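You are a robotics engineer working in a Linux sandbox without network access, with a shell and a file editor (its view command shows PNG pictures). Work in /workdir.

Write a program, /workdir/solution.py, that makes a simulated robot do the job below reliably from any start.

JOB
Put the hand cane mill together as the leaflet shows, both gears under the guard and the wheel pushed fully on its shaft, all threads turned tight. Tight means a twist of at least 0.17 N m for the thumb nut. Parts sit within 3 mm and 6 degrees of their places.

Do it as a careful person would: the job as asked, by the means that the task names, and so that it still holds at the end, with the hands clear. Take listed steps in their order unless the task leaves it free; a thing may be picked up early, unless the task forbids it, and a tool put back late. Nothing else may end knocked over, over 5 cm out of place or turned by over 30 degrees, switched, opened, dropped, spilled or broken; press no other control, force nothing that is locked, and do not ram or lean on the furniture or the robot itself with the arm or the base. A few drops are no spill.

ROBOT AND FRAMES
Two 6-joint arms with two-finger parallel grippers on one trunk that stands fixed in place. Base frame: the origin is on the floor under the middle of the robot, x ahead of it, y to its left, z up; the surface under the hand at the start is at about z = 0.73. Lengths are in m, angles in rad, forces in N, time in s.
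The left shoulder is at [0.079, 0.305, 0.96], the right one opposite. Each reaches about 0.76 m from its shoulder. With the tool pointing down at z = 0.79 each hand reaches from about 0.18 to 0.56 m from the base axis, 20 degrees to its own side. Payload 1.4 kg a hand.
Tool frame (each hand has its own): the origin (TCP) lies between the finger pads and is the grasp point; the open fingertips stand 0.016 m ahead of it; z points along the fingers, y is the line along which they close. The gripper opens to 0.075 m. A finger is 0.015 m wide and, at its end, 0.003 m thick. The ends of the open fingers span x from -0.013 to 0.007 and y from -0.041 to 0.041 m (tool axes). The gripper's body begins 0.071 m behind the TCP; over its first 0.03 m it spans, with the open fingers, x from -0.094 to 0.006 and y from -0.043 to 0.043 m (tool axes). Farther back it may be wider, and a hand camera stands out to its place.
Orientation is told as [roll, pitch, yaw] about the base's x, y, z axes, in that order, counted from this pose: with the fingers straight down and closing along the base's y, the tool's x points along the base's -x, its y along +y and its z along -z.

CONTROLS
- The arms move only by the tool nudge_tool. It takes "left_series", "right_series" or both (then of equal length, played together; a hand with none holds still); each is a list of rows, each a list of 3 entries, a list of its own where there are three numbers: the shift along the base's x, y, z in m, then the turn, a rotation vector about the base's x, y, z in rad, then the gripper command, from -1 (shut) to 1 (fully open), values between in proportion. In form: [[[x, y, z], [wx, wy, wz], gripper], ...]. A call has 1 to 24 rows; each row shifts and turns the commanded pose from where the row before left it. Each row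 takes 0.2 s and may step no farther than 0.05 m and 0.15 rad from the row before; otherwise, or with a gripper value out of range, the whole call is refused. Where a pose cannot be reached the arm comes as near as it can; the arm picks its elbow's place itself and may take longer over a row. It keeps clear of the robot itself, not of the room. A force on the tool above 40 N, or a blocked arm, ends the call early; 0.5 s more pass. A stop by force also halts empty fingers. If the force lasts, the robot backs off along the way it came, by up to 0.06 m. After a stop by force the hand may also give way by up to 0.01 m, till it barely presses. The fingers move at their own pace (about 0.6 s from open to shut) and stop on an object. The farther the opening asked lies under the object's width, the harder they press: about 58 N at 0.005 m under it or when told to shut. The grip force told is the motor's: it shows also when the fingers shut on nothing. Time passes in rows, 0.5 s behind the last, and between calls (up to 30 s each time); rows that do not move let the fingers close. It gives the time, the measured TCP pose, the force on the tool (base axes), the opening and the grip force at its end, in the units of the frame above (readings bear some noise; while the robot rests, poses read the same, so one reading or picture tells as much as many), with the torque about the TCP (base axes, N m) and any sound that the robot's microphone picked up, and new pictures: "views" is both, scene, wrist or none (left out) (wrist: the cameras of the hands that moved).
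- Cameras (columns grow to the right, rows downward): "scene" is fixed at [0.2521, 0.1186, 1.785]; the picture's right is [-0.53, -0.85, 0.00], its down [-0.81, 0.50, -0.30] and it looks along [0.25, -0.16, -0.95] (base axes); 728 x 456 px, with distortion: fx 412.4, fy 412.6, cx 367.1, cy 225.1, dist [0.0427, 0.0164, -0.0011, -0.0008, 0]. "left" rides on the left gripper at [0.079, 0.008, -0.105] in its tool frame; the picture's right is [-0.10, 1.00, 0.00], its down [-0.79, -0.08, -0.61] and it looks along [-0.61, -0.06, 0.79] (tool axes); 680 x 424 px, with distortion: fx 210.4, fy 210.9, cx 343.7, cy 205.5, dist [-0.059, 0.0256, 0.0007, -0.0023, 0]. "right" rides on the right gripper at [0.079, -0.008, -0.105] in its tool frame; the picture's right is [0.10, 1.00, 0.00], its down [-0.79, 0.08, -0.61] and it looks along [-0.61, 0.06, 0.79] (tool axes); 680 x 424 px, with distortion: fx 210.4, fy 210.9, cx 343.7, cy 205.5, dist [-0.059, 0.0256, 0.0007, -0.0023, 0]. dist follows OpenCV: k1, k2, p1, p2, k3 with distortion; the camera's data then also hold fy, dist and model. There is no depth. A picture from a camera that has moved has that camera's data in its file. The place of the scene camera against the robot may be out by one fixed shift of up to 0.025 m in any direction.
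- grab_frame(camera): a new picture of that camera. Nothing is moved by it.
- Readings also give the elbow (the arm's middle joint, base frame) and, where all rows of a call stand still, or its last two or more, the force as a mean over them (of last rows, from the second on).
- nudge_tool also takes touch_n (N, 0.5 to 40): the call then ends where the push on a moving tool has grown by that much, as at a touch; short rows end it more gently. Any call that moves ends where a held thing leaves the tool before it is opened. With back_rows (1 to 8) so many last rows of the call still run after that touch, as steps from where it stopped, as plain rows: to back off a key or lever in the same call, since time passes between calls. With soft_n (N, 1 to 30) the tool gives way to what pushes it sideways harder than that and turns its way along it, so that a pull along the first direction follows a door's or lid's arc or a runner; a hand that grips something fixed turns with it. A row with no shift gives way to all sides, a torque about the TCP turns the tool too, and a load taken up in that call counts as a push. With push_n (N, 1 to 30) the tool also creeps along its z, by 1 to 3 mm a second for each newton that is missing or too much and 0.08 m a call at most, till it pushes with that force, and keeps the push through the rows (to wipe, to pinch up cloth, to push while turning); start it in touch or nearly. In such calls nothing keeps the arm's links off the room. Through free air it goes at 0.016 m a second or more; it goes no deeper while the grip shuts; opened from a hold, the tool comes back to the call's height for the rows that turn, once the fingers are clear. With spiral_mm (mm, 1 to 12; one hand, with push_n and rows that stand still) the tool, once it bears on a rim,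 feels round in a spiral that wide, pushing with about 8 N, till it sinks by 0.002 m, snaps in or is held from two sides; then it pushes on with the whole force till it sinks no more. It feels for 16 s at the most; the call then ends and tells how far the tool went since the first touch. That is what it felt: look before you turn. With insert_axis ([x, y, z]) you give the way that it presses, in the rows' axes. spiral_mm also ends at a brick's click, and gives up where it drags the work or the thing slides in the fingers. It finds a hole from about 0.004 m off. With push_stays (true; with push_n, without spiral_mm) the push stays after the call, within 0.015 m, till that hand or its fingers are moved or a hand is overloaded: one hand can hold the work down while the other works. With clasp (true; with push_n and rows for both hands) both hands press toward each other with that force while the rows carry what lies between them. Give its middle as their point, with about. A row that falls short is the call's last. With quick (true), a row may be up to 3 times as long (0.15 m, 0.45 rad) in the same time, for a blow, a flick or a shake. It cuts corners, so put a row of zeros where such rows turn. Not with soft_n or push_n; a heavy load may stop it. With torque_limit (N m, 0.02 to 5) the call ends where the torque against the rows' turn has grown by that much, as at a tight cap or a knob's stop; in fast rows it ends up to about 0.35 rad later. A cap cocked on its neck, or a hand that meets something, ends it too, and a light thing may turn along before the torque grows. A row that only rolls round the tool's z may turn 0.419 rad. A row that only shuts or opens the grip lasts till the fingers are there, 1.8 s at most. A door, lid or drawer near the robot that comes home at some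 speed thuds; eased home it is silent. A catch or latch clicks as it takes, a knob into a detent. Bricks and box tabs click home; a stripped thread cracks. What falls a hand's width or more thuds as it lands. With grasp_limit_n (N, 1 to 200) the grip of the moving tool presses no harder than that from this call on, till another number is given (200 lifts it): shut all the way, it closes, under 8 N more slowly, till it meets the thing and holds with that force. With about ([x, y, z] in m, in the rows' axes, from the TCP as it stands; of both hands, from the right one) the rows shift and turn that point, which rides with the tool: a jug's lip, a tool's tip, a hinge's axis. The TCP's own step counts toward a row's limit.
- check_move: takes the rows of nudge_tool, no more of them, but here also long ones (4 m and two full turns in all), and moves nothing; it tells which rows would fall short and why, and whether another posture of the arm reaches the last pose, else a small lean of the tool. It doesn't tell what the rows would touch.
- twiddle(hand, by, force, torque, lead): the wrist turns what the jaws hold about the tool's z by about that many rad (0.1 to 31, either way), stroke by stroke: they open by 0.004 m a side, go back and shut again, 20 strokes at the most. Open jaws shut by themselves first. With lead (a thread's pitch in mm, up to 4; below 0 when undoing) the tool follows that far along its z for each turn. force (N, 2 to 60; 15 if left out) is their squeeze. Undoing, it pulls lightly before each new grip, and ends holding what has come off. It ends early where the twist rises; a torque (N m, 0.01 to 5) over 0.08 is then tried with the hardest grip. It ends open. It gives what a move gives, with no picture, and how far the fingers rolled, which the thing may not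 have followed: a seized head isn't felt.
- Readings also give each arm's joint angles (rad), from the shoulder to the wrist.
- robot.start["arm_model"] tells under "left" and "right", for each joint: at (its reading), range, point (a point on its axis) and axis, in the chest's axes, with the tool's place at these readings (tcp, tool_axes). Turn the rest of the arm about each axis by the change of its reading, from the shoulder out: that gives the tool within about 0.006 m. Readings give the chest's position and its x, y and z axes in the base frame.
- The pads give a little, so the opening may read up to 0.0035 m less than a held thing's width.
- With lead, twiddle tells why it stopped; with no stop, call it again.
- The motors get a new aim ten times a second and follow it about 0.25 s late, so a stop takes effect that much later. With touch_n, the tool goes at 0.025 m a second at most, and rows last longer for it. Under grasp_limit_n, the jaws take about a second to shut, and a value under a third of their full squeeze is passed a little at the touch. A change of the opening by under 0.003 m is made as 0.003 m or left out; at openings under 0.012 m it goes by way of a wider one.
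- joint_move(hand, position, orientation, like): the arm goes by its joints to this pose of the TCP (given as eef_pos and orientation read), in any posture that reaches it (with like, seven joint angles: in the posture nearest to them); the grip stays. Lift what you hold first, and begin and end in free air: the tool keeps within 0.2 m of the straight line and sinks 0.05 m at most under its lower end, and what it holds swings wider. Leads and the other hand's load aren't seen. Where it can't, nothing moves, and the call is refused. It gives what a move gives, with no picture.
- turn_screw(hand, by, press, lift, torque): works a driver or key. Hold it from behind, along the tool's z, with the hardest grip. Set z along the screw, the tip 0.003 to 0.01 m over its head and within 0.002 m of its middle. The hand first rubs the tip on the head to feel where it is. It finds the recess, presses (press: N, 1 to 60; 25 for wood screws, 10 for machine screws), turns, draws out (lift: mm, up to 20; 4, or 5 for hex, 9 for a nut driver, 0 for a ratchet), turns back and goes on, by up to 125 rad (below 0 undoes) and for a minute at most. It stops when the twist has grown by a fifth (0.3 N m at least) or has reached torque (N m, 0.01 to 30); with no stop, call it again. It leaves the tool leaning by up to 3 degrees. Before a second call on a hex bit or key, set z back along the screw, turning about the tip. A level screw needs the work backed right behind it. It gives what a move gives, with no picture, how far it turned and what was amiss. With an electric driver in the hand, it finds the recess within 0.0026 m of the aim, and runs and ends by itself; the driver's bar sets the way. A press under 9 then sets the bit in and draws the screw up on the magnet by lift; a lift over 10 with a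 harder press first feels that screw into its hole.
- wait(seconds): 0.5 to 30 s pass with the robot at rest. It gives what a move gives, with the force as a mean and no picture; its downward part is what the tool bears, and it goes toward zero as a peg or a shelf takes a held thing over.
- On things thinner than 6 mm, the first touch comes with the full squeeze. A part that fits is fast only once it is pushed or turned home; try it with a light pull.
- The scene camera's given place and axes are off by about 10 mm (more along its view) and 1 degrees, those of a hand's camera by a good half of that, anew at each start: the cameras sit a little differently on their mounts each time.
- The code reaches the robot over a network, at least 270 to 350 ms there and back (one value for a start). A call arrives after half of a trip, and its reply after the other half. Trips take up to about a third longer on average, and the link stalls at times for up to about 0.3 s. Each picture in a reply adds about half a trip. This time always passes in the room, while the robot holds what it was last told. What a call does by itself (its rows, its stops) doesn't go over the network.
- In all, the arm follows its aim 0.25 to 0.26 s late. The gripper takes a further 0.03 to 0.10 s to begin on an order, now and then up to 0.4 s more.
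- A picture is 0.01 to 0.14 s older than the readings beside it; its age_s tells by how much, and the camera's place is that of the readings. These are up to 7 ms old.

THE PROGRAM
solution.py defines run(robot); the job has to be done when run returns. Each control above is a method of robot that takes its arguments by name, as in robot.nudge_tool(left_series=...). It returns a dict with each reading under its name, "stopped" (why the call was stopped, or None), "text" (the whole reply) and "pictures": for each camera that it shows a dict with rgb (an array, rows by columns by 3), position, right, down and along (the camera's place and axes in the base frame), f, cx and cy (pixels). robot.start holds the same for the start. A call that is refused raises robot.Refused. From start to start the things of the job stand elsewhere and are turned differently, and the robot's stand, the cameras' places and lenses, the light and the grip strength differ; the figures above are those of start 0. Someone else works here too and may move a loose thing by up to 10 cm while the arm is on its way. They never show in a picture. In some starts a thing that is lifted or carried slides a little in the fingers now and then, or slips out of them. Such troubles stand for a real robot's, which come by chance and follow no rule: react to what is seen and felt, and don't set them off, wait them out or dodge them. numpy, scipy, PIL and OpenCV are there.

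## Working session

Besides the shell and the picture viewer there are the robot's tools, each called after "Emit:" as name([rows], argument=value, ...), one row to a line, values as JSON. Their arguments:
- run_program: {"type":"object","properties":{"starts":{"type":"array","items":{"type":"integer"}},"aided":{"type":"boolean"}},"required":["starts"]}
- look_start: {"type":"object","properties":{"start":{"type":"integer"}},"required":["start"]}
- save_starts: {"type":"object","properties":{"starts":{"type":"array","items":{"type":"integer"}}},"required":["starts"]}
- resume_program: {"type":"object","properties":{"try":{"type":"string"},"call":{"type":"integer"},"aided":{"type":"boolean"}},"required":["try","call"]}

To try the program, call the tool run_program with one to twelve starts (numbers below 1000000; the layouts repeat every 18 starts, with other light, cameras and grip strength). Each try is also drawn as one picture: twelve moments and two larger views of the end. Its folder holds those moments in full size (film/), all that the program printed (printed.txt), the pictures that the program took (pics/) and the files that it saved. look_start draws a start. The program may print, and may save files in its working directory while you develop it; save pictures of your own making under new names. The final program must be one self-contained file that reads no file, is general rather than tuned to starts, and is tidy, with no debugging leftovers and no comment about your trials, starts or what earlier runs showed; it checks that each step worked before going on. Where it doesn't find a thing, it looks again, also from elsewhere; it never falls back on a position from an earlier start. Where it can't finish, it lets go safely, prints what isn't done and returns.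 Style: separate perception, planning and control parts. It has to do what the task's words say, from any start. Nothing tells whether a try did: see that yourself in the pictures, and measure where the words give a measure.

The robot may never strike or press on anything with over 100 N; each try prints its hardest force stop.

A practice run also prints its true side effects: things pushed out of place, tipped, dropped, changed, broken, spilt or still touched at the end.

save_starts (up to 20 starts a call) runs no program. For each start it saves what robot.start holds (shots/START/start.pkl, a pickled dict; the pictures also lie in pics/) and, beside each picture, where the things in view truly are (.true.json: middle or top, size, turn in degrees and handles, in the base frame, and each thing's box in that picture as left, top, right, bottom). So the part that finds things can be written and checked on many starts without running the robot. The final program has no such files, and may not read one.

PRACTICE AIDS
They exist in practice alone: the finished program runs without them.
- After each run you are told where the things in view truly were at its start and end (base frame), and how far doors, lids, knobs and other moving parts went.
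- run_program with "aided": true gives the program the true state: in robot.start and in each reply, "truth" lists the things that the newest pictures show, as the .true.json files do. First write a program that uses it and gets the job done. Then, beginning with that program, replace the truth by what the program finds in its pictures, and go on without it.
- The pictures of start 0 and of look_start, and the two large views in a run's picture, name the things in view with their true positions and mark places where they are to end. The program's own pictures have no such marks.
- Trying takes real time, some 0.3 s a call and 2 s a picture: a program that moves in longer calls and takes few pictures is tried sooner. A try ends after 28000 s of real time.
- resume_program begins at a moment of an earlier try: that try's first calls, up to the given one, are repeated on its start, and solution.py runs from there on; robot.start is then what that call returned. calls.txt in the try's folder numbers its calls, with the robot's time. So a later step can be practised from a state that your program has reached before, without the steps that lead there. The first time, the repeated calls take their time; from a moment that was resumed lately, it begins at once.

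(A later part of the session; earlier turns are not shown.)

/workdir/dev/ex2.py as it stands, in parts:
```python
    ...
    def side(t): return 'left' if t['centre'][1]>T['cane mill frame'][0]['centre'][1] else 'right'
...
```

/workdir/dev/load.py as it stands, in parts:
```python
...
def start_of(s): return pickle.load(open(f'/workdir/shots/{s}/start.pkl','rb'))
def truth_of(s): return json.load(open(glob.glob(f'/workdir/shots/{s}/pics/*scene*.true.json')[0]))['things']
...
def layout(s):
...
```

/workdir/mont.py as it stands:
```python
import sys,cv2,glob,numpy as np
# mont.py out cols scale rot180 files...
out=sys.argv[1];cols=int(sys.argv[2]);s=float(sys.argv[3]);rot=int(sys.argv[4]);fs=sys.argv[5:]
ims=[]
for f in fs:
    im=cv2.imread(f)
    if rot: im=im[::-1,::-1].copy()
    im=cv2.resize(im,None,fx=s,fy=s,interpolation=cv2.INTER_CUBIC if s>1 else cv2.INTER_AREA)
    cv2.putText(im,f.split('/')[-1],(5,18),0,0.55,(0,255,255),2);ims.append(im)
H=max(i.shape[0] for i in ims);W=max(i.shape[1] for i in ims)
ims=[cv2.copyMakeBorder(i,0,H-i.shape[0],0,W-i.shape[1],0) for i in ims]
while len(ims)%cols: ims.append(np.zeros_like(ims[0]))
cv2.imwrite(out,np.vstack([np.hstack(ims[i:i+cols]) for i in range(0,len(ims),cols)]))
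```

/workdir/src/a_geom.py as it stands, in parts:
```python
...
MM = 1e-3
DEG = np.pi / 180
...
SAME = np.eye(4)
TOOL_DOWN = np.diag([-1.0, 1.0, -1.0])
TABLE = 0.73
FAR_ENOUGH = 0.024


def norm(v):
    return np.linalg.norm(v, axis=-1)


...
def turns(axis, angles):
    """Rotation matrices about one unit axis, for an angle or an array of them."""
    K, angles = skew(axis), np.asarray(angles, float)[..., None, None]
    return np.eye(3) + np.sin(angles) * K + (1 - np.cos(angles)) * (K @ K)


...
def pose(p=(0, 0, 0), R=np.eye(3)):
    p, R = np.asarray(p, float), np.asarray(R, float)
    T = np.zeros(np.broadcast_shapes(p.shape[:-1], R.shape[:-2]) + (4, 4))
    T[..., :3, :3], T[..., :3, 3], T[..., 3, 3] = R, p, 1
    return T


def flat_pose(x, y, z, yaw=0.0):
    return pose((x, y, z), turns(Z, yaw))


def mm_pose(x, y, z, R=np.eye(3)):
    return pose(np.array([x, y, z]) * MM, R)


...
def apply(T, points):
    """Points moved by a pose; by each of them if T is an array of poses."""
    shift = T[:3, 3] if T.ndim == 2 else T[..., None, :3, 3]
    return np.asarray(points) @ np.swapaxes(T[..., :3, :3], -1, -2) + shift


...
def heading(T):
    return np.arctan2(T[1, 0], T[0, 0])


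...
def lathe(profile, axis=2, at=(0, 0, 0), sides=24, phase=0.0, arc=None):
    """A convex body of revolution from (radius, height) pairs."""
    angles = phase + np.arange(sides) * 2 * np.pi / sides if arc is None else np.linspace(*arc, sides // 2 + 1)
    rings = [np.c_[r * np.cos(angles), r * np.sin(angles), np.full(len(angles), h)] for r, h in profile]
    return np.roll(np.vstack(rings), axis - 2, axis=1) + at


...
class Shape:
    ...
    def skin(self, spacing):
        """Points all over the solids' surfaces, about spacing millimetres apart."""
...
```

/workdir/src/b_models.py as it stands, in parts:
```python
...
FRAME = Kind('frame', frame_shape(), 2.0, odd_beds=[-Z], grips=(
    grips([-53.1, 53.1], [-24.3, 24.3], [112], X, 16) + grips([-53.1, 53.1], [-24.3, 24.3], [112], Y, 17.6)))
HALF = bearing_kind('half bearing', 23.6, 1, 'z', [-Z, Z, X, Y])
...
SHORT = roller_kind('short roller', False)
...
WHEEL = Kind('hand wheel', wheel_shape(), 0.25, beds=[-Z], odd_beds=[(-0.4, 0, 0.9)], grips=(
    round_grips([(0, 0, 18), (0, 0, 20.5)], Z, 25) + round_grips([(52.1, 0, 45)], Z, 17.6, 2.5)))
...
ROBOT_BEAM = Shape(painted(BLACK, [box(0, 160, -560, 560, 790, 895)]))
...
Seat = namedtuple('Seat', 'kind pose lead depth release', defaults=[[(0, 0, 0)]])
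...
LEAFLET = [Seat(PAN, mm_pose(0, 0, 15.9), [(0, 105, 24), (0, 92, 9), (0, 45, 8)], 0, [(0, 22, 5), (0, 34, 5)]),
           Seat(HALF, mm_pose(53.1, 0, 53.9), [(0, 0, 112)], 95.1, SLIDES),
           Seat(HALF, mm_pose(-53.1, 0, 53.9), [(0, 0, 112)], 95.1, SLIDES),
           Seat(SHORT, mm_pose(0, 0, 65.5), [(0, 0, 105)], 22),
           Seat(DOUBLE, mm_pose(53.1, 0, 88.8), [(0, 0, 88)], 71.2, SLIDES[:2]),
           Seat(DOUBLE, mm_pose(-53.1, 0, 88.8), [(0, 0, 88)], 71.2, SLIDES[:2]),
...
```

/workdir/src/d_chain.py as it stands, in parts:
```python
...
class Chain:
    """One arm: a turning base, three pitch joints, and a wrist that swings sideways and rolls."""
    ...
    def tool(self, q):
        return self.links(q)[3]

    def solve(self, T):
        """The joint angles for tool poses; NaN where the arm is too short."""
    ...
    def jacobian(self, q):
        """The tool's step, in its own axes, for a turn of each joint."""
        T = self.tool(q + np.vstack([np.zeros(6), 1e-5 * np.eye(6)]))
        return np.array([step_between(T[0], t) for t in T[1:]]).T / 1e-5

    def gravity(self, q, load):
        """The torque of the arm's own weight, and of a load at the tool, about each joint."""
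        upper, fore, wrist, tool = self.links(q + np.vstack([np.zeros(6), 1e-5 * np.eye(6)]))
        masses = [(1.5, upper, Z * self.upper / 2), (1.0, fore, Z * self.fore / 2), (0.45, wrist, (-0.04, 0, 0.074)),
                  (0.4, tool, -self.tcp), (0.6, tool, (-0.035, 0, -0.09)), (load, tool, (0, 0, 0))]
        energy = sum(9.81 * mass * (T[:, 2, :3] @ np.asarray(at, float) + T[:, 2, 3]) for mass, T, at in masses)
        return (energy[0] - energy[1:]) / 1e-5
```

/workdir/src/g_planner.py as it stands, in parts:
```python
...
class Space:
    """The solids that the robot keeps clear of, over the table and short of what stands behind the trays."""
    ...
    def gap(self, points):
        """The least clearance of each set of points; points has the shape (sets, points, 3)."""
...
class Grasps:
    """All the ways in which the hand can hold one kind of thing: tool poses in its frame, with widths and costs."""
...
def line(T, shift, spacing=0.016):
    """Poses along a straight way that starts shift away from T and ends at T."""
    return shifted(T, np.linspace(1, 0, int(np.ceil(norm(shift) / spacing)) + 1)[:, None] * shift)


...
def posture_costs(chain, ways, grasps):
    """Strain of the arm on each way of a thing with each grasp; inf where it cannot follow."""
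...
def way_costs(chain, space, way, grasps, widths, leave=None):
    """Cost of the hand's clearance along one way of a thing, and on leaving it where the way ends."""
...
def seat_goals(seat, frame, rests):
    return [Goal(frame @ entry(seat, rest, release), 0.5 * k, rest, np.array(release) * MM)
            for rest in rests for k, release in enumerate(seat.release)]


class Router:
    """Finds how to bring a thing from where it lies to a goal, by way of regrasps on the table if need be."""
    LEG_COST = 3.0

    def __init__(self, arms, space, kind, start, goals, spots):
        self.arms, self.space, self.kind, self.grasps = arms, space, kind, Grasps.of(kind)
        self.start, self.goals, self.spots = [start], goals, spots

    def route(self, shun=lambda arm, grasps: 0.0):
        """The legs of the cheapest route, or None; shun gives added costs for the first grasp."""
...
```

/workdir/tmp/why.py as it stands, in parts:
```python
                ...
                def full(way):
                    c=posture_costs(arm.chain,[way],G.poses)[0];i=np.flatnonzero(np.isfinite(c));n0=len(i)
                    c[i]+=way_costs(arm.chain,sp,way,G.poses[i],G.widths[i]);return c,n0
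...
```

```bash
cd /workdir; python - <<'EOF'
import re
p='src/b_models.py';s=open(p).read()
s=s.replace("Seat(SHORT, mm_pose(0, 0, 65.5), [(0, 0, 105)], 22),","Seat(SHORT, mm_pose(0, 0, 65.5), [(0, 0, 105)], 22, [(0, 0, 0), (0, 0, 4), (0, 0, 8)]),")
open(p,'w').write(s)
p='src/g_planner.py';s=open(p).read()
s=s.replace('''class Router:''','''def free_spots(space, radius, count=9):
    """Well spread places on the bare table with room for a thing of that radius and for the fingers."""
    grid = np.array(list(itertools.product(np.arange(NEAR_EDGE + radius + 0.02, 0.6, 0.02),
                                           np.arange(-0.5, 0.51, 0.02), [TABLE + 8 * MM])))
    ring = np.vstack([lathe([(r * (radius + 0.012), 0)], sides=16) for r in (0.3, 0.65, 1)])
    grid = grid[Space(space.solids, space.back, -np.inf).gap(grid[:, None] + ring) > 12 * MM]
    spots, apart = [], np.full(len(grid), 0.12)
    while len(spots) < count and apart.max(initial=0) > 0.04:
        spots.append(grid[np.argmax(apart - 0.15 * norm((grid - (0.34, 0, TABLE)) * (2, 0.6, 0))), :2])
        apart = np.minimum(apart, norm(grid[:, :2] - spots[-1]))
    return spots


class Router:''')
open(p,'w').write(s)
p='src/a_geom.py';s=open(p).read()
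s=s.replace("TABLE = 0.73\n","TABLE = 0.73\nNEAR_EDGE = 0.18\n")
open(p,'w').write(s)
EOF
cat > tmp/site.py <<'EOF'
import os;os.environ['OMP_NUM_THREADS']='1';os.environ['OPENBLAS_NUM_THREADS']='1'
exec(open('dev/load.py').read())
st=start_of(3);A=namedtuple('A','side chain')
arms=[A(s,Chain(st['arm_model'][s],pose(st['chest position'],np.array(st['chest axes']).T))) for s in('left','right')]
def site(parts,x,yaw):
    sp=Space([(k.shape,T) for k,T in parts],floor=-1);ys=np.array(sorted(np.arange(-.2,.2,.01),key=abs))
    pts=FRAME.shape.skin(10);pts=pts[pts[:,2]<.02]
    g=sp.gap(np.array([apply(flat_pose(x,y,TABLE,yaw*DEG),pts) for y in ys]))
    return ys[np.argmax(np.minimum(g,.015))]
def study(s,x,y,yaw,only=None,verbose=False):
    parts,_=layout(s);y=site(parts,x,yaw) if y is None else y;F=flat_pose(x,y,TABLE,yaw*DEG);fixed=[(FRAME.shape,F),(ROBOT_BEAM,SAME)];out=[];t00=time.time()
    for seat in LEAFLET:
        k=seat.kind;c=[p for p in parts if p[0] is k and (k is not HALF or p[1][2,2]*seat.pose[2,2]>0)]
        c.sort(key=lambda p:p[1][1,3]*seat.pose[0,3]*-np.sin(yaw*DEG));p=c[0];parts=[o for o in parts if o is not p]
        if only is None or k in only:
            tw=k.twins if k is not WHEEL else pose(R=turns(Z,np.arange(6)*60*DEG+.4))
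            sp=Space(fixed+[(a.shape,b) for a,b in parts],0.79)
            t=time.time();r=Router(arms,sp,k,line(p[1],Z*0.04),seat_goals(seat,F,seat.pose@tw),free_spots(sp,k.shape.radius));legs=r.route()
            out.append('%s%s%.1f'%(k.name.split()[0][:3],''.join(l.arm.side[0].upper() for l in legs) if legs else '-',getattr(r,'cost',np.inf)))
            if verbose and legs:
                for l in legs: T=l.way[-1]@l.grasp;print('  ',k.name,l.arm.side,'w',l.width,'g',l.grasp[:3,3]*1e3,l.grasp[:3,2],'end',T[:3,3],'z',T[:3,2],'q',(l.arm.chain.solve(T)/DEG).round(),l.goal and l.goal.release,round(time.time()-t,1))
        fixed.append((k.shape,F@seat.pose))
    print(s,x,round(y,2),yaw,' '.join(out),int(time.time()-t00),flush=True)
if __name__=='__main__': exec(sys.argv[1])
EOF
(python tmp/site.py "study(16,.34,None,-60,verbose=True)" > tmp/o1 2>&1 &  python tmp/site.py "study(0,.34,None,-60,verbose=True)" > tmp/o2 2>&1; wait); cat tmp/o1 tmp/o2
```

```text
   juice pan left w 0.0013000000000000002 g [ 42.   -20.01  19.46] [-0.    0.67 -0.74] end [0.39 0.42 0.75] z [ 0.    0.67 -0.74] q [ -7.  34. 123.  16. 132.  80.] None 3.7
   juice pan left w 0.0013000000000000002 g [ 0.63 49.1  20.97] [-0.1   0.   -0.99] end [0.41 0.14 0.77] z [-0.05  0.09 -0.99] q [ 29.  50.  82.  52.  93. -31.] [0.   0.03 0.01] 3.7
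   half bearing left w 0.022600000000000002 g [  0.   -13.01  11.26] [-0.    0.67 -0.74] end [0.36 0.05 0.81] z [ 0.58  0.33 -0.74] q [ 52.  31. 108.  34. 132.  79.] [0.   0.   0.02] 0.9
   half bearing left w 0.022600000000000002 g [ 0.    7.75 12.67] [-0.    0.21 -0.98] end [0.32 0.15 0.81] z [ 0.18  0.1  -0.98] q [ 29.  17. 124.  33. 100.  58.] [0.   0.   0.02] 0.4
   double bearing right w 0.022600000000000002 g [ 0.   -3.   23.05] [-0.    0.5  -0.87] end [0.36 0.05 0.84] z [ 0.43  0.25 -0.87] q [-51.  32.  97.  22.  80. -19.] [0. 0. 0.] 1.0
   double bearing left w 0.022600000000000002 g [ 0.   -2.44 23.33] [-0.    0.41 -0.91] end [0.31 0.14 0.84] z [ 0.35  0.2  -0.91] q [ 37.   8. 128.  33. 112.  65.] [0. 0. 0.] 0.4
   long roller right w 0.045 g [0.63 1.54 5.76] [-0.1  -0.26 -0.96] end [0.34 0.1  0.85] z [ 0.17  0.22 -0.96] q [-60.  42.  78.  44.  88.  61.] [0. 0. 0.] 1.4
   half bearing right w 0.022600000000000002 g [ -0.    10.85 -12.51] [ 0.   -0.31  0.95] end [0.36 0.05 0.88] z [ 0.27  0.15 -0.95] q [-50.  37.  77.  49.  84. -19.] [0.   0.   0.01] 0.2
   half bearing left w 0.022600000000000002 g [ -0.    10.25 -12.67] [ 0.   -0.21  0.98] end [0.3  0.14 0.88] z [ 0.18  0.1  -0.98] q [ 32.   8. 118.  48. 101.  61.] [0.   0.   0.01] 0.2
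   top plate right w 0.0109 g [-3.53  0.   24.35] [ 0.59 -0.   -0.81] end [0.34 0.1  0.89] z [-0.29  0.51 -0.81] q [-48.  42.  68.  57. 124.  69.] [0. 0. 0.] 0.2
   thumb nut right w 0.0247 g [ 0.  -3.  23.2] [-0.    0.5  -0.87] end [0.38 0.06 0.9 ] z [ 0.43  0.25 -0.87] q [-50.  33.  82.  36.  80. -18.] [0. 0. 0.] 2.0
   thumb nut left w 0.0247 g [ 2.36  0.63 23.48] [-0.39 -0.11 -0.91] end [0.29 0.14 0.9 ] z [-0.11 -0.39 -0.91] q [ 13.   5. 126.  50.  66.  88.] [0. 0. 0.] 1.9
   feed chute left w 0.0352 g [ 0.   9.  74.2] [-0.    0.5  -0.87] end [0.33 0.39 0.76] z [ 0.    0.5  -0.87] q [  7.  32. 133.  18. 120. -82.] None 2.0
   feed chute left w 0.0352 g [ 0.   -0.63 74.97] [-0.    0.1  -0.99] end [0.28 0.06 0.82] z [ 0.09  0.05 -0.99] q [ 58.  20. 121.  39.  96. -92.] [0. 0. 0.] 2.0
   gear guard left w 0.0116 g [ -3.74  -5.02 143.  ] [ 0.22  0.84 -0.5 ] end [0.49 0.2  0.87] z [ 0.84 -0.22 -0.5 ] q [ 12.  15. 136. -31.  87.  -2.] None 4.6
   gear guard left w 0.062 g [ -3.53   0.   104.85] [ 0.59 -0.   -0.81] end [0.3  0.17 0.85] z [ 0.29 -0.51 -0.81] q [ 20.  -9. 148.  12.  68. -34.] [0. 0. 0.] 4.6
   hand wheel right w 0.025 g [-3.15  3.15 24.51] [ 0.53 -0.53 -0.67] end [0.38 0.02 0.85] z [ 0.06  0.81 -0.59] q [-26.  37. 116.  -7. 135. -85.] [0. 0. 0.] 0.9
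16 0.34 0.1 -60 juiLL7.7 halL2.5 halL4.8 sho-inf douR0.8 douL0.8 lonR0.4 halR1.4 halL1.9 topR0.5 thuR0.4 thuL0.3 feeLL3.7 geaLL5.2 hanR0.8 21
   juice pan left w 0.0013000000000000002 g [-42.   -18.44  20.48] [-0.    0.41 -0.91] end [0.41 0.55 0.75] z [ 0.35 -0.2  -0.91] q [-39.  44.  97.  29.  68. -67.] None 9.5
   juice pan left w 0.0013000000000000002 g [  1.25 -49.1   20.87] [-0.21  0.   -0.98] end [0.41 0.02 0.77] z [ 0.1  -0.18 -0.98] q [ 39.  49.  83.  37.  86. -21.] [0.   0.03 0.01] 9.5
   half bearing right w 0.022600000000000002 g [  0.   -13.46  10.81] [-0.    0.74 -0.67] end [ 0.35 -0.07  0.81] z [ 0.64  0.37 -0.67] q [-40.  16. 146. -29.  82.  -7.] [0.   0.   0.01] 1.0
   half bearing left w 0.022600000000000002 g [ 0.  -0.  12.8] [-0.  0. -1.] end [0.31 0.03 0.81] z [ 0.  0. -1.] q [ 41.  34. 100.  47.  90.  71.] [0.   0.   0.02] 0.8
   short roller left w 0.045 g [-2.44  0.    5.48] [ 0.41 -0.   -0.91] end [ 0.34 -0.02  0.81] z [ 0.2  -0.35 -0.91] q [ 48.  31. 106.  19.  85. -11.] [0.   0.   0.01] 3.1
   double bearing right w 0.022600000000000002 g [ 0.   -3.   23.05] [-0.    0.5  -0.87] end [ 0.36 -0.07  0.84] z [ 0.43  0.25 -0.87] q [-38.  16. 122.  13.  86.  -7.] [0. 0. 0.] 0.8
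   double bearing left w 0.022600000000000002 g [ 0.   -2.44 23.33] [-0.    0.41 -0.91] end [0.31 0.02 0.84] z [ 0.35  0.2  -0.91] q [ 52.  26. 104.  46. 114.  81.] [0. 0. 0.] 0.6
   long roller right w 0.045 g [0.63 1.54 5.76] [-0.1  -0.26 -0.96] end [ 0.34 -0.02  0.85] z [ 0.17  0.22 -0.96] q [-51.  22. 110.  31.  90.  70.] [0. 0. 0.] 1.7
   half bearing right w 0.022600000000000002 g [ -0.    10.25 -12.67] [ 0.   -0.21  0.98] end [ 0.36 -0.07  0.88] z [ 0.18  0.1  -0.98] q [-37.  24.  97.  47.  88.  -7.] [0.   0.   0.01] 0.4
   half bearing left w 0.022600000000000002 g [ -0.    10.25 -12.67] [ 0.   -0.21  0.98] end [0.3  0.02 0.88] z [ 0.18  0.1  -0.98] q [ 47.  24.  97.  57. 102.  77.] [0.   0.   0.01] 0.5
   top plate right w 0.0109 g [-3.53  0.   24.35] [ 0.59 -0.   -0.81] end [ 0.34 -0.02  0.89] z [-0.29  0.51 -0.81] q [-36.  26.  93.  56. 126.  83.] [0. 0. 0.] 0.2
   thumb nut right w 0.0247 g [ 0.   -1.25 23.87] [-0.    0.21 -0.98] end [ 0.39 -0.05  0.9 ] z [ 0.18  0.1  -0.98] q [-37.  30.  83.  54.  89.  -7.] [0. 0. 0.] 2.6
   thumb nut left w 0.0247 g [-0.63  0.   23.97] [ 0.1  -0.   -0.99] end [0.29 0.01 0.9 ] z [ 0.1  -0.03 -0.99] q [49. 26. 90. 59. 93. 34.] [0. 0. 0.] 2.8
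   gear guard left w 0.0116 g [ -3.44  -3.88 144.46] [ 0.17  0.65 -0.74] end [0.42 0.5  0.87] z [ 0.17  0.65 -0.74] q [-20.  18. 114.  21. 123.  47.] None 2.6
   gear guard left w 0.062 g [ -3.53   0.   104.85] [ 0.59 -0.   -0.81] end [0.3  0.05 0.85] z [ 0.29 -0.51 -0.81] q [ 43.   5. 136.   5.  80. -14.] [0. 0. 0.] 2.6
   hand wheel right w 0.025 g [ 2.23  3.86 24.51] [-0.37 -0.64 -0.67] end [ 0.38 -0.1   0.85] z [-0.08  0.72 -0.68] q [ -9.  36. 108.  33. 137. -61.] [0. 0. 0.] 1.0
0 0.34 -0.02 -60 juiLL5.1 halR2.4 halL2.1 shoL1.7 douR0.8 douL0.8 lonR0.4 halR1.4 halL1.9 topR0.4 thuR0.3 thuL0.3 fee-inf geaLL4.9 hanR0.8 28
```

```bash
cd /workdir; cat > tmp/why2.py <<'EOF'
exec(open('tmp/site.py').read().split("if __name__")[0])
def lean(G): # lean: + means fingers point toward +x of roller ; side: tool x dot roller x
    return np.round(np.degrees(np.arcsin(G[:,0,2]))).astype(int), np.sign(G[:,0,0]).astype(int)
k=SHORT;G=Grasps.of(k);seat=LEAFLET[3];L,S=lean(G.poses);X0=np.round((G.poses[:,:3,3]+G.poses[:,:3,:3]@PAD)[:,0]*1e3).astype(int)
def full(arm,sp,way):
    c=posture_costs(arm.chain,[way],G.poses)[0];i=np.flatnonzero(np.isfinite(c));c0=c.copy()
    c[i]+=way_costs(arm.chain,sp,way,G.poses[i],G.widths[i]);return c,c0
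def show(c):
    i=np.isfinite(c);return {s:sorted(set(L[i&(S==s)].tolist())) for s in(1,-1)}
for s in range(18):
    parts,_=layout(s);p=[o for o in parts if o[0] is k][0];sp=Space([(a.shape,b) for a,b in parts if a is not k],0.79)
    c,c0=full(arms[0],sp,line(p[1],Z*.04));print(s,p[1][:2,3],round(heading(p[1])/DEG),show(c))
for yaw in(-30,-60,-90,-120):
  F=flat_pose(.34,0.05,TABLE,yaw*DEG);sp=Space([(FRAME.shape,F),(ROBOT_BEAM,SAME)]+[(HALF.shape,F@LEAFLET[i].pose) for i in(1,2)])
  for g in seat_goals(seat,F,[seat.pose]):
    c,c0=full(arms[0],sp,g.way);print(yaw,g.release,show(c),np.sort(c)[:3])
EOF
python tmp/why2.py
```

```text
0 [0.52 0.28] -89 {1: [-48, -42, -36, -30, -24, -18, -12, -6, 0, 6, 12, 18, 24, 30, 36, 42, 48], -1: [-48, -42, -36, -30, -24, -18, -12, -6, 0, 6, 12, 18, 24, 30, 36, 42, 48, 54]}
1 [0.51 0.38] -87 {1: [-30, -24, -18, -12, -6, 0, 6, 12, 18, 24, 30, 36, 42], -1: [-30, -24, -18, -12, -6, 0, 6, 12, 18, 24, 30, 36, 42]}
2 [0.52 0.28] -90 {1: [-30, -24, -18, -12, -6, 0, 6, 12, 18, 24, 30, 36, 42, 48], -1: [-30, -24, -18, -12, -6, 0, 6, 12, 18, 24, 30, 36, 42, 48, 54]}
3 [0.57 0.38] -90 {1: [-48, -42, -36, -30, -24, -18, -12, -6, 0, 6, 12, 18, 24, 30, 36], -1: [-42, -36, -30, -24, -18, -12, -6, 0, 6, 12, 18, 24, 30, 36]}
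4 [0.57 0.53] -87 {1: [-48, -42, -36, -30, -24, -18, -12, -6, 0, 6, 12, 18, 24, 30], -1: [-48, -42, -36, -30, -24, -18, -12, -6, 0, 6, 12]}
5 [0.52 0.38] -90 {1: [-48, -42, -36, -30, -24, -18, -12, -6, 0, 6, 12, 18, 24, 30, 36, 42], -1: [-48, -42, -36, -30, -24, -18, -12, -6, 0, 6, 12, 18, 24, 30, 36]}
6 [0.56 0.3 ] -96 {1: [-48, -42, -36, -30, -24, -18, -12, -6, 0, 6, 12, 18, 24, 30, 36, 42], -1: [-48, -42, -36, -30, -24, -18, -12, -6, 0, 6, 12, 18, 24, 30, 36, 42]}
7 [0.52 0.38] -90 {1: [-48, -42, -36, -30, -24, -18, -12, -6, 0, 6, 12, 18, 24, 30, 36, 42], -1: [-48, -42, -36, -30, -24, -18, -12, -6, 0, 6, 12, 18, 24, 30, 36]}
8 [0.56 0.32] -78 {1: [-36, -30, -24, -18, -12, -6, 0, 6, 12, 18, 24, 30, 36, 42, 48], -1: [-36, -30, -24, -18, -12, -6, 0, 6, 12, 18, 24, 30, 36, 42, 48, 54]}
9 [0.52 0.38] -90 {1: [-48, -42, -36, -30, -24, -18, -12, -6, 0, 6, 12, 18, 24, 30, 36, 42], -1: [-42, -36, -30, -24, -18, -12, -6, 0, 6, 12, 18, 24, 30, 36]}
10 [0.57 0.5 ] -88 {1: [-48, -42, -36, -30, -24, -18, -12, -6, 0, 6, 12, 18, 24, 30], -1: [-48, -42, -36, -30, -24, -18, -12, -6, 0, 6, 12, 18]}
11 [0.57 0.43] -89 {1: [-48, -42, -36, -30, -24, -18, -12, -6, 0, 6, 12, 18, 24, 30, 36], -1: [-48, -42, -36, -30, -24, -18, -12, -6, 0, 6, 12, 18, 24, 30]}
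12 [0.55 0.48] -90 {1: [-48, -42, -36, -30, -24, -18, -12, -6, 0, 6, 12, 18, 24, 30], -1: [-48, -42, -36, -30, -24, -18, -12, -6, 0, 6, 12, 18]}
13 [0.57 0.48] -90 {1: [-48, -42, -36, -30, -24, -18, -12, -6, 0, 6, 12, 18, 24, 30], -1: [-48, -42, -36, -30, -24, -18, -12, -6, 0, 6, 12, 18]}
14 [0.57 0.52] -89 {1: [-48, -42, -36, -30, -24, -18, -12, -6, 0, 6, 12, 18, 24, 30], -1: [-48, -42, -36, -30, -24, -18, -12, -6, 0, 6, 12]}
15 [0.57 0.43] -90 {1: [-48, -42, -36, -30, -24, -18, -12, -6, 0, 6, 12, 18, 24, 30, 36], -1: [-48, -42, -36, -30, -24, -18, -12, -6, 0, 6, 12, 18, 24, 30]}
16 [0.57 0.53] -90 {1: [-24, -18, -12, -6, 0, 6, 12, 18, 24], -1: [-24, -18, -12, -6, 0, 6, 12]}
17 [0.57 0.38] -88 {1: [-48, -42, -36, -30, -24, -18, -12, -6, 0, 6, 12, 18, 24, 30, 36], -1: [-42, -36, -30, -24, -18, -12, -6, 0, 6, 12, 18, 24, 30, 36, 42]}
-30 [0. 0. 0.] {1: [], -1: [6, 12, 18, 24, 30, 36]} [0.17 0.19 0.3 ]
-30 [0. 0. 0.] {1: [], -1: [6, 12, 18, 24, 30, 36]} [0.12 0.17 0.19]
-30 [0.   0.   0.01] {1: [], -1: [6, 12, 18, 24, 30, 36]} [0.08 0.1  0.15]
-60 [0. 0. 0.] {1: [], -1: [6, 12, 18, 24, 30, 36]} [0.17 0.19 0.26]
-60 [0. 0. 0.] {1: [], -1: [6, 12, 18, 24, 30, 36]} [0.12 0.17 0.19]
-60 [0.   0.   0.01] {1: [], -1: [6, 12, 18, 24, 30, 36]} [0.08 0.1  0.15]
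-90 [0. 0. 0.] {1: [], -1: [12, 18, 24, 30]} [0.17 0.19 0.35]
-90 [0. 0. 0.] {1: [], -1: [12, 18, 24, 30]} [0.12 0.17 0.19]
-90 [0.   0.   0.01] {1: [], -1: [6, 12, 18, 24, 30]} [0.08 0.1  0.15]
-120 [0. 0. 0.] {1: [-36, -30, -24, -18], -1: [12, 18, 24, 30]} [0.18 0.2  0.35]
-120 [0. 0. 0.] {1: [-36, -30, -24, -18], -1: [12, 18, 24, 30]} [0.12 0.17 0.2 ]
-120 [0.   0.   0.01] {1: [-36, -30, -24, -18, -12], -1: [6, 12, 18, 24, 30]} [0.09 0.1  0.15]
```

```bash
cd /workdir; python - <<'EOF'
exec(open('dev/load.py').read())
for s in range(18):
    t=[t for t in truth_of(s) if t['name']=='feed chute'][0];print(s,{k:v for k,v in t.items() if k not in('name','box')})
for b in CHUTE.every_bed: print(b[2,:], np.degrees(np.arccos(b[2,2])))
st=start_of(0);print(np.degrees(st['arm_model']['left']['range']))
EOF
```

```text
0 {'centre': [0.601, 0.1, 0.756], 'size': [0.036, 0.062, 0.078], 'yaw': -104.0, 'tilt': 52, 'foot_top_z': [0.707, 0.804]}
1 {'centre': [0.524, 0.246, 0.775], 'size': [0.036, 0.062, 0.078], 'yaw': -87.0, 'tilt': 3, 'foot_top_z': [0.734, 0.815]}
2 {'centre': [0.526, 0.142, 0.775], 'size': [0.036, 0.062, 0.078], 'yaw': -90.0, 'tilt': 3, 'foot_top_z': [0.734, 0.815]}
3 {'centre': [0.658, 0.207, 0.752], 'size': [0.036, 0.062, 0.078], 'yaw': 105.0, 'tilt': 84, 'foot_top_z': [0.729, 0.774]}
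4 {'centre': [0.687, 0.209, 0.743], 'size': [0.036, 0.062, 0.078], 'yaw': 11.0, 'tilt': 77, 'foot_top_z': [0.717, 0.769]}
5 {'centre': [0.59, 0.186, 0.749], 'size': [0.036, 0.062, 0.078], 'yaw': 105.0, 'tilt': 91, 'foot_top_z': [0.73, 0.768]}
6 {'centre': [0.729, -0.019, 0.743], 'size': [0.036, 0.062, 0.078], 'yaw': -60.0, 'tilt': 77, 'foot_top_z': [0.717, 0.769]}
7 {'centre': [0.584, 0.227, 0.752], 'size': [0.036, 0.062, 0.078], 'yaw': 96.0, 'tilt': 85, 'foot_top_z': [0.731, 0.773]}
8 {'centre': [0.639, 0.156, 0.751], 'size': [0.036, 0.062, 0.078], 'yaw': 70.0, 'tilt': 82, 'foot_top_z': [0.727, 0.774]}
9 {'centre': [0.543, 0.241, 0.749], 'size': [0.036, 0.062, 0.078], 'yaw': 32.0, 'tilt': 77, 'foot_top_z': [0.723, 0.775]}
10 {'centre': [0.67, 0.207, 0.743], 'size': [0.036, 0.062, 0.078], 'yaw': -24.0, 'tilt': 77, 'foot_top_z': [0.717, 0.769]}
11 {'centre': [0.671, 0.211, 0.749], 'size': [0.036, 0.062, 0.078], 'yaw': 62.0, 'tilt': 91, 'foot_top_z': [0.73, 0.767]}
12 {'centre': [0.721, 0.094, 0.743], 'size': [0.036, 0.062, 0.078], 'yaw': -118.0, 'tilt': 77, 'foot_top_z': [0.717, 0.769]}
13 {'centre': [0.705, 0.281, 0.749], 'size': [0.036, 0.062, 0.078], 'yaw': 75.0, 'tilt': 91, 'foot_top_z': [0.73, 0.768]}
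14 {'centre': [0.689, 0.317, 0.749], 'size': [0.036, 0.062, 0.078], 'yaw': 61.0, 'tilt': 91, 'foot_top_z': [0.73, 0.768]}
15 {'centre': [0.718, 0.157, 0.743], 'size': [0.036, 0.062, 0.078], 'yaw': 32.0, 'tilt': 77, 'foot_top_z': [0.717, 0.769]}
16 {'centre': [0.576, 0.392, 0.775], 'size': [0.036, 0.062, 0.078], 'yaw': -90.0, 'tilt': 3, 'foot_top_z': [0.734, 0.815]}
17 {'centre': [0.661, 0.164, 0.743], 'size': [0.036, 0.062, 0.078], 'yaw': -11.0, 'tilt': 77, 'foot_top_z': [0.717, 0.769]}
[ 0.   -0.87  0.5   0.  ] 59.95008637900958
[0.   0.96 0.27 0.  ] 74.30507585653501
[-0.98  0.    0.2   0.  ] 78.23549296755566
[0.98 0.   0.2  0.  ] 78.23549296755566
[-0.    0.   -1.    0.08] 179.99988540334746
[-1.    0.    0.    0.02] 89.99999999991
[1.   0.   0.   0.02] 89.99999999991
[[-148.  173.]
 [ -88.  118.]
 [   0.    0.]
 [   2.  175.]
 [ -88.   88.]
 [   2.  178.]
 [-118.  118.]]
```

```bash
cd /workdir; cat > tmp/kp.py <<'EOF'
exec(open('dev/load.py').read())
for run in('005_start7','005_start12'):
  d=pickle.load(open(f'runs/{run}/views.pkl','rb'));st=d['start'];print(d.keys(),d['log'][3].keys(),len(d['log']))
  for side in('left','right'):
    ch=Chain(st['arm_model'][side],pose(st['chest position'],np.array(st['chest axes']).T));L=[];Tq=[];G=[]
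    for v in d['log']:
        if v['side']!=side or not v.get('read') or v.get('cmd') is None: continue
        r=v['read'];q=np.array(r[side+'_joint angles'])[ch.JOINTS];R=ch.tool(q)[:3,:3]
        w=np.r_[R.T@r[side+'_ft_force'],R.T@r[side+'_torque']];L.append(v['cmd']-q);Tq.append(ch.jacobian(q).T@w);G.append(ch.gravity(q,0))
    L,Tq,G=map(np.array,(L,Tq,G))
    for j in range(6):
        A=np.c_[L[:,j],G[:,j]+1e-6*np.random.randn(len(L)),np.ones(len(L))];x=np.linalg.lstsq(A[:,[0,2]],Tq[:,j],rcond=None)[0];print(side,j,'kp,c',x,'res %.3f sd %.3f'%((A[:,[0,2]]@x-Tq[:,j]).std(),Tq[:,j].std()),'lead deg',np.percentile(L[:,j],[5,25,50,75,95])/DEG,'G',G[:,j].min().round(2),G[:,j].max().round(2))
print({k:v for k,v in d['log'][3]['read'].items()})
EOF
python tmp/kp.py; cat runs/006_start16/printed.txt | tail -20
```

```text
dict_keys(['log', 'truth', 'start']) dict_keys(['side', 'tag', 'pic', 'truth', 'cmd', 'read']) 92
left 0 kp,c [-0.04 -0.01] res 0.248 sd 0.248 lead deg [-0.17 -0.11 -0.02  0.04 31.63] G 0.0 0.0
left 1 kp,c [-0.03  0.02] res 0.342 sd 0.342 lead deg [-0.17  0.08  0.27  0.46 40.28] G 3.17 11.21
left 2 kp,c [0.37 0.01] res 0.696 sd 0.699 lead deg [-27.22  -0.68  -0.49  -0.28   0.03] G 4.14 5.72
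left 3 kp,c [-0.15  0.04] res 0.509 sd 0.509 lead deg [-0.3  -0.08  0.3   0.66  5.55] G 0.15 1.17
left 4 kp,c [-0.04  0.  ] res 0.108 sd 0.108 lead deg [-0.48 -0.24  0.07  0.36 45.03] G -0.1 0.26
left 5 kp,c [-0.02 -0.  ] res 0.062 sd 0.063 lead deg [-0.51 -0.29  0.17  0.39 42.34] G -0.02 0.03
right 0 kp,c [-0.71  0.27] res 0.818 sd 0.826 lead deg [-0.11 -0.    0.1   0.2  30.02] G 0.0 0.0
right 1 kp,c [-0.11  0.06] res 0.357 sd 0.358 lead deg [-0.55 -0.25 -0.05  0.18 40.41] G 2.99 11.83
right 2 kp,c [0.34 0.01] res 0.507 sd 0.510 lead deg [-27.66  -0.61  -0.17  -0.01   0.45] G 4.71 5.63
right 3 kp,c [-0.94  0.01] res 0.319 sd 0.321 lead deg [-0.61 -0.1   0.15  0.35  5.87] G 0.2 1.2
right 4 kp,c [ 0.11 -0.08] res 0.298 sd 0.299 lead deg [-0.46 -0.21  0.17  0.43 44.63] G -0.11 0.3
right 5 kp,c [-0.02  0.01] res 0.086 sd 0.087 lead deg [-0.38  0.01  0.15  0.69 56.28] G -0.02 0.02
dict_keys(['log', 'truth', 'start']) dict_keys(['side', 'tag', 'pic', 'truth', 'cmd', 'read']) 92
left 0 kp,c [-0.14  0.02] res 0.234 sd 0.235 lead deg [-0.28 -0.17 -0.06  0.04 31.25] G 0.0 0.0
left 1 kp,c [ 0.23 -0.07] res 0.293 sd 0.298 lead deg [-0.05  0.15  0.36  0.56 40.01] G 2.93 11.55
left 2 kp,c [-0.36 -0.16] res 0.612 sd 0.615 lead deg [-25.99  -0.42  -0.13   0.12   0.61] G 4.52 5.68
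left 3 kp,c [ 1.02 -0.08] res 0.464 sd 0.466 lead deg [-0.87 -0.5  -0.23  0.14  4.57] G 0.08 1.12
left 4 kp,c [ 0.08 -0.01] res 0.101 sd 0.103 lead deg [-0.5  -0.24  0.05  0.29 44.86] G -0.28 0.29
left 5 kp,c [-0.    0.01] res 0.067 sd 0.067 lead deg [-0.68 -0.49 -0.02  0.38 42.25] G -0.02 0.02
right 0 kp,c [-0.14  0.04] res 0.878 sd 0.878 lead deg [-0.23 -0.08  0.    0.11 29.91] G 0.0 0.0
right 1 kp,c [0.11 0.03] res 0.281 sd 0.282 lead deg [-0.59 -0.41 -0.08  0.09 40.21] G 4.12 12.44
right 2 kp,c [0.09 0.05] res 0.463 sd 0.463 lead deg [-27.06  -0.3   -0.05   0.13   0.48] G 4.5 5.88
right 3 kp,c [-0.22  0.04] res 0.386 sd 0.386 lead deg [-0.31  0.    0.28  0.6   5.71] G 0.26 1.13
right 4 kp,c [0.03 0.  ] res 0.308 sd 0.308 lead deg [-0.54 -0.36 -0.07  0.18 44.26] G -0.22 0.29
right 5 kp,c [-0.01  0.01] res 0.086 sd 0.086 lead deg [-0.55 -0.39 -0.04  0.29 55.87] G -0.02 0.01
{'stopped': None, 'clock': 39.0, 'left_eef_pos': [0.4695, 0.0947, 0.9633], 'left_orientation': [0.054, -0.2, -0.633], 'left_ft_force': [-2.3, 2.2, -0.3], 'left_mean force': [-2.94, 1.69, -1.01], 'left_torque': [-0.04, 0.0, -0.04], 'left_grip_width': 0.038, 'left_grasp_force': 0.1, 'left_joint angles': [0.487, 0.785, 0.0, 0.782, 1.368, 1.595, -0.143], 'left_elbow': [0.243, 0.203, 1.147], 'right_eef_pos': [0.2411, -0.4823, 0.9899], 'right_orientation': [-0.007, 0.002, -0.003], 'right_ft_force': [0.4, -0.2, -0.6], 'right_mean force': [-0.07, -0.28, -0.17], 'right_torque': [-0.01, 0.02, -0.01], 'right_grip_width': 0.075, 'right_grasp_force': 0.1, 'right_joint angles': [-0.677, 0.065, 0.0, 1.721, 1.354, 1.578, -0.674], 'right_elbow': [0.0891, -0.323, 1.223], "left joints allow a turn about the tool's z of": [1.92, -2.269], 'chest position': [0.0, -0.0, 0.9599], 'chest axes': [[1.0, 0.0, 0.0], [0.0, 1.0,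 0.0], [0.0, 0.0, 1.0]]}
left cmd [0.5314 0.1979 0.845 ] err mm [-1.8  1.4  1.8] deg [-0.   0.2  0.2] F [0.0, -0.1, 0.7] w 0.0566
left cmd [0.5314 0.1979 0.845 ] err mm [-2.6  0.5  1. ] deg [-0.2  0.3  0.2] F [3.5, -0.7, 4.4] w 0.0159
left cmd [0.5314 0.1979 0.855 ] err mm [-2.5 -0.2 -6.8] deg [-0.2  0.4  0.2] F [-3.2, 0.8, -12.1] w 0.0159
[-0.18, 0.05, -0.04] [{'name': 'cane mill frame', 'centre': [0.49, 0.158, 0.809], 'size': [0.2, 0.17, 0.159], 'yaw': -111.0, 'tilt': 0, 'foot_top_z': [0.73, 0.889]}]
left cmd [0.5314 0.1979 0.865 ] err mm [ -1.6   2.1 -11.2] deg [0.8 0.8 0.6] F [-0.6, -0.9, -18.4] w 0.0159
[0.36, -0.39, 0.14] [{'name': 'cane mill frame', 'centre': [0.49, 0.16, 0.812], 'size': [0.2, 0.17, 0.159], 'yaw': -111.0, 'tilt': 2, 'foot_top_z': [0.73, 0.894]}]
left cmd [0.5314 0.1979 0.875 ] err mm [ -1.1   4.9 -14.4] deg [1.5 0.8 0.3] F [-5.3, 1.1, -21.7] w 0.0159
[0.55, -0.62, 0.04] [{'name': 'cane mill frame', 'centre': [0.492, 0.163, 0.816], 'size': [0.2, 0.17, 0.159], 'yaw': -111.0, 'tilt': 3, 'foot_top_z': [0.729, 0.903]}]
left cmd [0.5314 0.1979 0.885 ] err mm [  0.6   6.5 -14.4] deg [2.1 0.5 0.2] F [-2.5, 0.3, -22.3] w 0.0162
[0.65, -0.6, 0.01] [{'name': 'cane mill frame', 'centre': [0.496, 0.166, 0.823], 'size': [0.2, 0.17, 0.159], 'yaw': -111.0, 'tilt': 7, 'foot_top_z': [0.728, 0.917]}]
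left cmd [0.3714 0.0979 0.885 ] err mm [ 9.9  4.3 -9.5] deg [ 1.9 -1.9 -0.3] F [2.8, -1.7, -21.6] w 0.0163
left cmd [0.3714 0.0979 0.845 ] err mm [21.7 -7.1  4.6] deg [-2.1 -4.7  0.9] F [9.3, 2.5, 3.6] w 0.0165
left cmd [0.3714 0.0979 0.845 ] err mm [ 0.7  1.  -0.6] deg [-0.3  0.   0.2] F [-1.8, 0.8, -1.0] w 0.075
left cmd [0.3714 0.0979 0.945 ] err mm [-1.3  0.1 -1.6] deg [0.  0.4 0. ] F [0.3, 0.5, -1.7] w 0.075
```

```bash
cd /workdir; cat dev/handfit.py; cat dev/hand.json; sed -n 1,200p dev/ex3.py | tail -45
```

```text
exec(open('/workdir/dev/lib.py').read())
sys.path.insert(0,'/workdir/dev');from base import rpy2R
H=P(z0=13,f0=6,b0=-2,t0=2.5,u0=2.5, z1=-10,f1=6,b1=-20,t1=7,u1=6, z2=-35,f2=5,b2=-42,t2=17,u2=11, z3=-50,f3=4,b3=-66,t3=23,u3=12, z4=-58,f4=4,b4=-92,t4=26,u4=10,z5=-65,
    rx0=-92,rx1=4,ry=42,rz0=-69,rz1=-78,px0=-88,px1=0,py=42,pz=-87,mr=28.5,mz=-185,wy=38)
if os.path.exists('/workdir/dev/hand.json'): H.update(json.load(open('/workdir/dev/hand.json')))
def m_finger(p,k):
    sec=[np.array([[p[f'f{i}'],0,p[f'z{i}']],[p[f'b{i}'],0,p[f'z{i}']],[p[f'f{i}'],k*p[f't{i}'],p[f'z{i}']],[p[f'b{i}'],k*p[f'u{i}'],p[f'z{i}']]],float) for i in range(5)]
    sec.append(sec[-1]*[1,1,0]+[0,0,p.z5])
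    return [(np.vstack([a,b]),BLACK) for a,b in zip(sec,sec[1:])],[]
def m_palm(p):
    return [(box(p.rx0,p.rx1,-p.ry,p.ry,p.rz1,p.rz0),BLACK),(box(p.px0,p.px1,-p.py,p.py,p.pz,p.rz1),BLACK),(lathe([(p.mr,p.pz),(p.mr,p.mz)],at=(-44,0,0),sides=32),BLACK)],[]
HM=[lambda p:m_finger(p,1),lambda p:m_finger(p,-1),m_palm]
def shapes(): return [Shape(*f(H)) for f in HM]
def hand(S,T,w): return [(S[0],T@pose([0,w/2,0])),(S[1],T@pose([0,-w/2,0])),(S[2],T)]
def tool(r,s): return pose(r[s+'_eef_pos'],rpy2R(r[s+'_orientation']))
def groups():
    G=[]
    for s in range(18):
        st=pickle.load(open(f'/workdir/shots/{s}/start.pkl','rb'))
        for side in('left','right'):
            pic=st['pictures'][side];G.append(dict(name=f'{s}{side}',own=True,side=side,views=[(pic,st[side+'_grip_width'])],C=inv(tool(st,side))@Picture(pic).given))
    for run in('006_start16','005_start7','005_start12'):
        log=pickle.load(open(f'/workdir/runs/{run}/views.pkl','rb'))['log']
        for side in('left','right'):
            V=[v for v in log if v['side']==side and v.get('read')][:12]
            v=V[0];G.append(dict(name=run+side,own=True,side=side,views=[(v['pic'],v['read'][side+'_grip_width']) for v in V],C=inv(tool(v['read'],side))@Picture(v['pic']).given))
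        if run[:3]=='006':
            for v in log:
                if v['side']=='right': G.append(dict(name='x',own=False,views=[(v['pic'],v['read']['left_grip_width'])],C=inv(tool(v['read'],'left'))@Picture(v['pic']).given,block=inv(Picture(v['pic']).given)@tool(v['read'],'right')))
    for g in G: g['C0']=g['C']
    return G
def coarse(g,S,sig):
    pic,w=g['views'][0];pic=Picture(pic)
    bl=[] if g['own'] else hand(S,g['block'],0)
    g['C'],g['c'],n=fit_cam(pic,g['C'],[('h',s,T) for s,T in hand(S,np.eye(4),w)],bl,sig)
def over(g,S,i=0,s=3,roi=None):
    pic,w=g['views'][i];sc=hand(S,inv(g['C']),w)
    if roi is None:
        u=[679,423]-Picture(pic).project(apply(inv(g['C']),[-.03 if not g['own'] else 0,0,-.045]));u=np.clip(u-110,0,[460,204]).astype(int);roi=(*u,*(u+220))
    return draw(Picture(pic),sc,s,roi=roi,gamma=0.55)
for k,v in dict(ax0=-25,ax1=3,ay=-32,az0=-58,az1=-68,cx0=-90,cx1=-60).items(): H.setdefault(k,v)
_mf=m_finger
def m_finger(p,k):
    s,_=_mf(p,k)
    return s+[(box(p.ax0,p.ax1,p.ay,0,p.az1,p.az0) if k>0 else box(p.cx0,p.cx1,0,-p.ay,p.az1,p.az0),BLACK)],[]
def allv(f,p): return np.vstack([np.asarray(v,float) for v,_ in f(p)[0]])*MM
def ba(G,win,sig,fix=('mz','wy')):
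    S=shapes();names=[a for a in H if a not in fix];n=len(names);dS=[]
    for f,sh in zip(HM,S):
        v0=allv(f,H);ds=[]
        for a in names:
            p=P(H);p[a]+=0.01;d=(allv(f,p)-v0)/0.01;ds.append(d[sh.ends[:,0]]*(1-sh.share)+d[sh.ends[:,1]]*sh.share)
        dS.append(np.array(ds))
    prior=[1/1.5**2]*n;pres=[0]*n;blocks=[]
    for g in G:
        g['col']=n;n+=6;prior+=list(1/np.array(([3*MM]*3+[.4*DEG]*3) if g['own'] else ([.015]*3+[3*DEG]*3))**2);pres+=list(between(g['C0'],g['C']))
        C=g['C']
        for pic,w in g['views']:
            pic=Picture(pic);sc=hand(S,inv(C),w);bl=[] if g['own'] else hand(S,g['block'],0)
            for i,(sh,Tc) in enumerate(sc):
                o=Outline(pic,sh,Tc,sc+bl,win,spacing=2,most=700)
                if o.count<10: continue
                o.weight*=np.where(o.rim,1,0 if g['own'] else 0.3)[:,None]
                pc=apply(Tc,o.points);off,gr=o.linearise(pc);o.picture=None
                J=np.c_[cam_grad(C,pc,gr),np.einsum('pnd,nd->np',dS[i][:,o.index],gr@Tc[:3,:3])]
                blocks.append((o,off,J,np.r_[g['col']+np.arange(6),np.arange(len(names))],(1/len(g['views'])**.5 if g['own'] else 2)*(1 if i<2 else .2),i,g['own']))
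    prior=np.array(prior);pres=np.array(pres);x=np.zeros(n)
    for sg in np.geomspace(sig,max(0.7,sig/2.5),4):
        A=np.diag(prior);b=-prior*(pres+x);stat={}
        for o,off,J,cols,k,i,own in blocks:
            r,c=o.match(off+J@x[cols],sg);w=c/max(sg,1)**2*0.5*k
            A[np.ix_(cols,cols)]+=J.T@(J*w[:,None]);b[cols]+=J.T@(w*r);stat.setdefault((own,i),[]).append(c[o.rim])
        x+=1.3*np.linalg.solve(A,b)
    for i,a in enumerate(names): H[a]=round(float(H[a]+x[i]),2)
    for g in G: g['C']=moved(g['C'],x[g['col']:g['col']+6])
    print({k:round(float(np.concatenate(c).mean()),2) for k,c in stat.items()})
{"z0": 12.69, "f0": 7.15, "b0": -3.58, "t0": 1.41, "u0": -1.25, "z1": -14.93, "f1": 7.42, "b1": -28.89, "t1": 6.3, "u1": 6.33, "z2": -34.8, "f2": 7.3, "b2": -43.14, "t2": 14.82, "u2": 15.9, "z3": -49.87, "f3": 7.15, "b3": -68.93, "t3": 21.16, "u3": 21.53, "z4": -57.26, "f4": 7.67, "b4": -94.23, "t4": 22.71, "u4": 22.57, "z5": -63.0, "rx0": -91.95, "rx1": -1.94, "ry": 42.89, "rz0": -63.04, "rz1": -75.47, "px0": -81.78, "px1": 12.22, "py": 36.08, "pz": -85.66, "mr": 28.25, "mz": -185, "wy": 38, "ax0": -24.58, "ax1": 8.35, "ay": -35.37, "az0": -63.86, "az1": -63.85, "cx0": -94.02, "cx1": -44.63}            h[m]=np.maximum(h[m],t['foot_top_z'][1]+0.03)
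        h[P[:,0]>0.74]=1.05
        return h
    hull=np.array([[x,y,z] for x,y,z in [(0,0.04,0.02),(0,-0.04,0.02),(0,0,-.02),(-.03,.06,-.05),(-.03,-.06,-.05),(-.094,.06,-.071),(-.094,-.06,-.071),(0.006,.06,-.071),(.006,-.06,-.071),(-.04,0,-.071),(.1,.02,-.095),(.1,-.02,-.095),(.08,0,-.09),(-.04,.05,-.2),(-.04,-.05,-.2)]])
    def clear(p,R):
        P=p+hull@R.T;return (P[:,2]-height(P)).min()
    def jgo(s,q,g):
        a=arms[s];k=K[s];q0=Q[s];n=int(np.ceil(np.abs(q-q0).max()/0.045))+1
        rows=[]
        for u in np.linspace(0,1,n+1)[1:]:
            p,R=k.fk(q0+(q-q0)*u);rows.append([list(p-a.p),list(logR(R@a.R.T)),g]);a.p,a.R=p,R
        rows+=[[[0,0,0],[0,0,0],g]]*3
        for i in range(0,len(rows),24):
            a.last=robot.nudge_tool(**{s+'_series':rows[i:i+24]})
            if a.last['stopped']:print('STOP',a.last['stopped'])
        Q[s]=q
    def pathok(s,q0,q1):
        return min(clear(*K[s].fk(q0+(q1-q0)*u)) for u in np.linspace(0,1,12))>0
    def snap(s,cam=None,tag=''):
        cam=cam or s;r=robot.grab_frame(camera=cam)
        log.append(dict(side=cam,tag=tag,pic=r['pictures'][cam],truth=r['truth'],cmd=Q[s].copy(),read={k:v for k,v in arms[s].last.items() if k not in('pictures','text','truth')}))
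    for s,sg in(('left',1),('right',-1)):
        n=0
        while n<36:
            if n%2: 
                az=rng.uniform(-100,100);tl=rng.uniform(0,50);rl=rng.uniform(-20,20)
                R=ori(az,tl,rl);d=rng.uniform(0.19,0.28);a=np.radians(rng.uniform(15,30))
                p=fc-R@np.array([-np.sin(a),0,np.cos(a)])*d-R@np.array([0.079,0,-0.105])
            else:
                p=np.array([rng.uniform(0.3,0.68),fc[1]+sg*rng.uniform(-0.05,0.4),rng.uniform(0.80,0.95)])
                R=ori(np.degrees(np.arctan2(p[1]-0.3*sg,p[0]-0.06))+rng.uniform(-20,20),rng.uniform(0,45),rng.uniform(-60,60))
            q,e=K[s].ik(p,R,K[s].q0)
            if e>1e-3 or (np.minimum(q-K[s].lim[:,0],K[s].lim[:,1]-q)<0.1).any() or p[0]<0.3 or K[s].fk(q,True)[3][3][0]<0.22 or not pathok(s,Q[s],q):
                if rng.random()<0.003: 
                    q=Q[s].copy();q[1]-=0.2;jgo(s,q,1.)
                continue
            jgo(s,q,[-1.,-1.,1.,0.][n%4]);snap(s);n+=1
        q=Q[s].copy();q[1]-=0.35;jgo(s,q,1.);jgo(s,K[s].q0,1.)
    # each hand seen by the other
    for s,o,sg in(('left','right',1),('right','left',-1)):
        jgo(o,K[o].ik(np.array([0.33,-0.15*sg,1.08]),ori(80*sg,50))[0],-1.)
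        for rl,g in((-60,1.),(0,1.),(0,-1.),(60,1.),(60,-1.)):
            jgo(s,K[s].ik(np.array([0.36,0.02*sg,0.95]),ori(-45*sg,5,rl))[0],g);snap(s,o,'hand');snap(s)
        jgo(s,K[s].q0,1.);jgo(o,K[o].q0,1.)
    pickle.dump(dict(log=log,truth=st['truth'],start={k:v for k,v in st.items() if k!='pictures'}),open('views.pkl','wb'))
```

```bash
cd /workdir; python mont.py tmp/a.png 2 1 1 shots/6/pics/000_left.png shots/6/pics/000_right.png shots/16/pics/000_left.png shots/16/pics/000_right.png; ls shots/6/pics; python -c "
import pickle
s=pickle.load(open('shots/6/start.pkl','rb'));print(s.keys());print({k:v for k,v in s['pictures']['left'].items() if k!='rgb'})"
```

```text
000_left.json
000_left.png
000_left.true.json
000_right.json
000_right.png
000_right.true.json
000_scene.json
000_scene.png
000_scene.true.json
dict_keys(['stopped', 'text', 'clock', 'left_eef_pos', 'left_orientation', 'left_ft_force', 'left_torque', 'left_grip_width', 'left_grasp_force', 'left_joint angles', 'left_elbow', 'right_eef_pos', 'right_orientation', 'right_ft_force', 'right_torque', 'right_grip_width', 'right_grasp_force', 'right_joint angles', 'right_elbow', 'chest position', 'chest axes', 'pictures', 'arm_model'])
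{'position': array([0.2299, 0.3795, 1.0724]), 'right': array([0.0903, 0.9959, 0.0058]), 'down': array([ 0.7887, -0.0752,  0.6101]), 'along': array([ 0.6081, -0.0505, -0.7923]), 'f': 210.4, 'cx': 343.7, 'cy': 205.5, 'fy': 210.9, 'dist': array([-0.059 ,  0.0256,  0.0007, -0.0023,  0.    ]), 'model': 'radial', 'age_s': 0.045}
```

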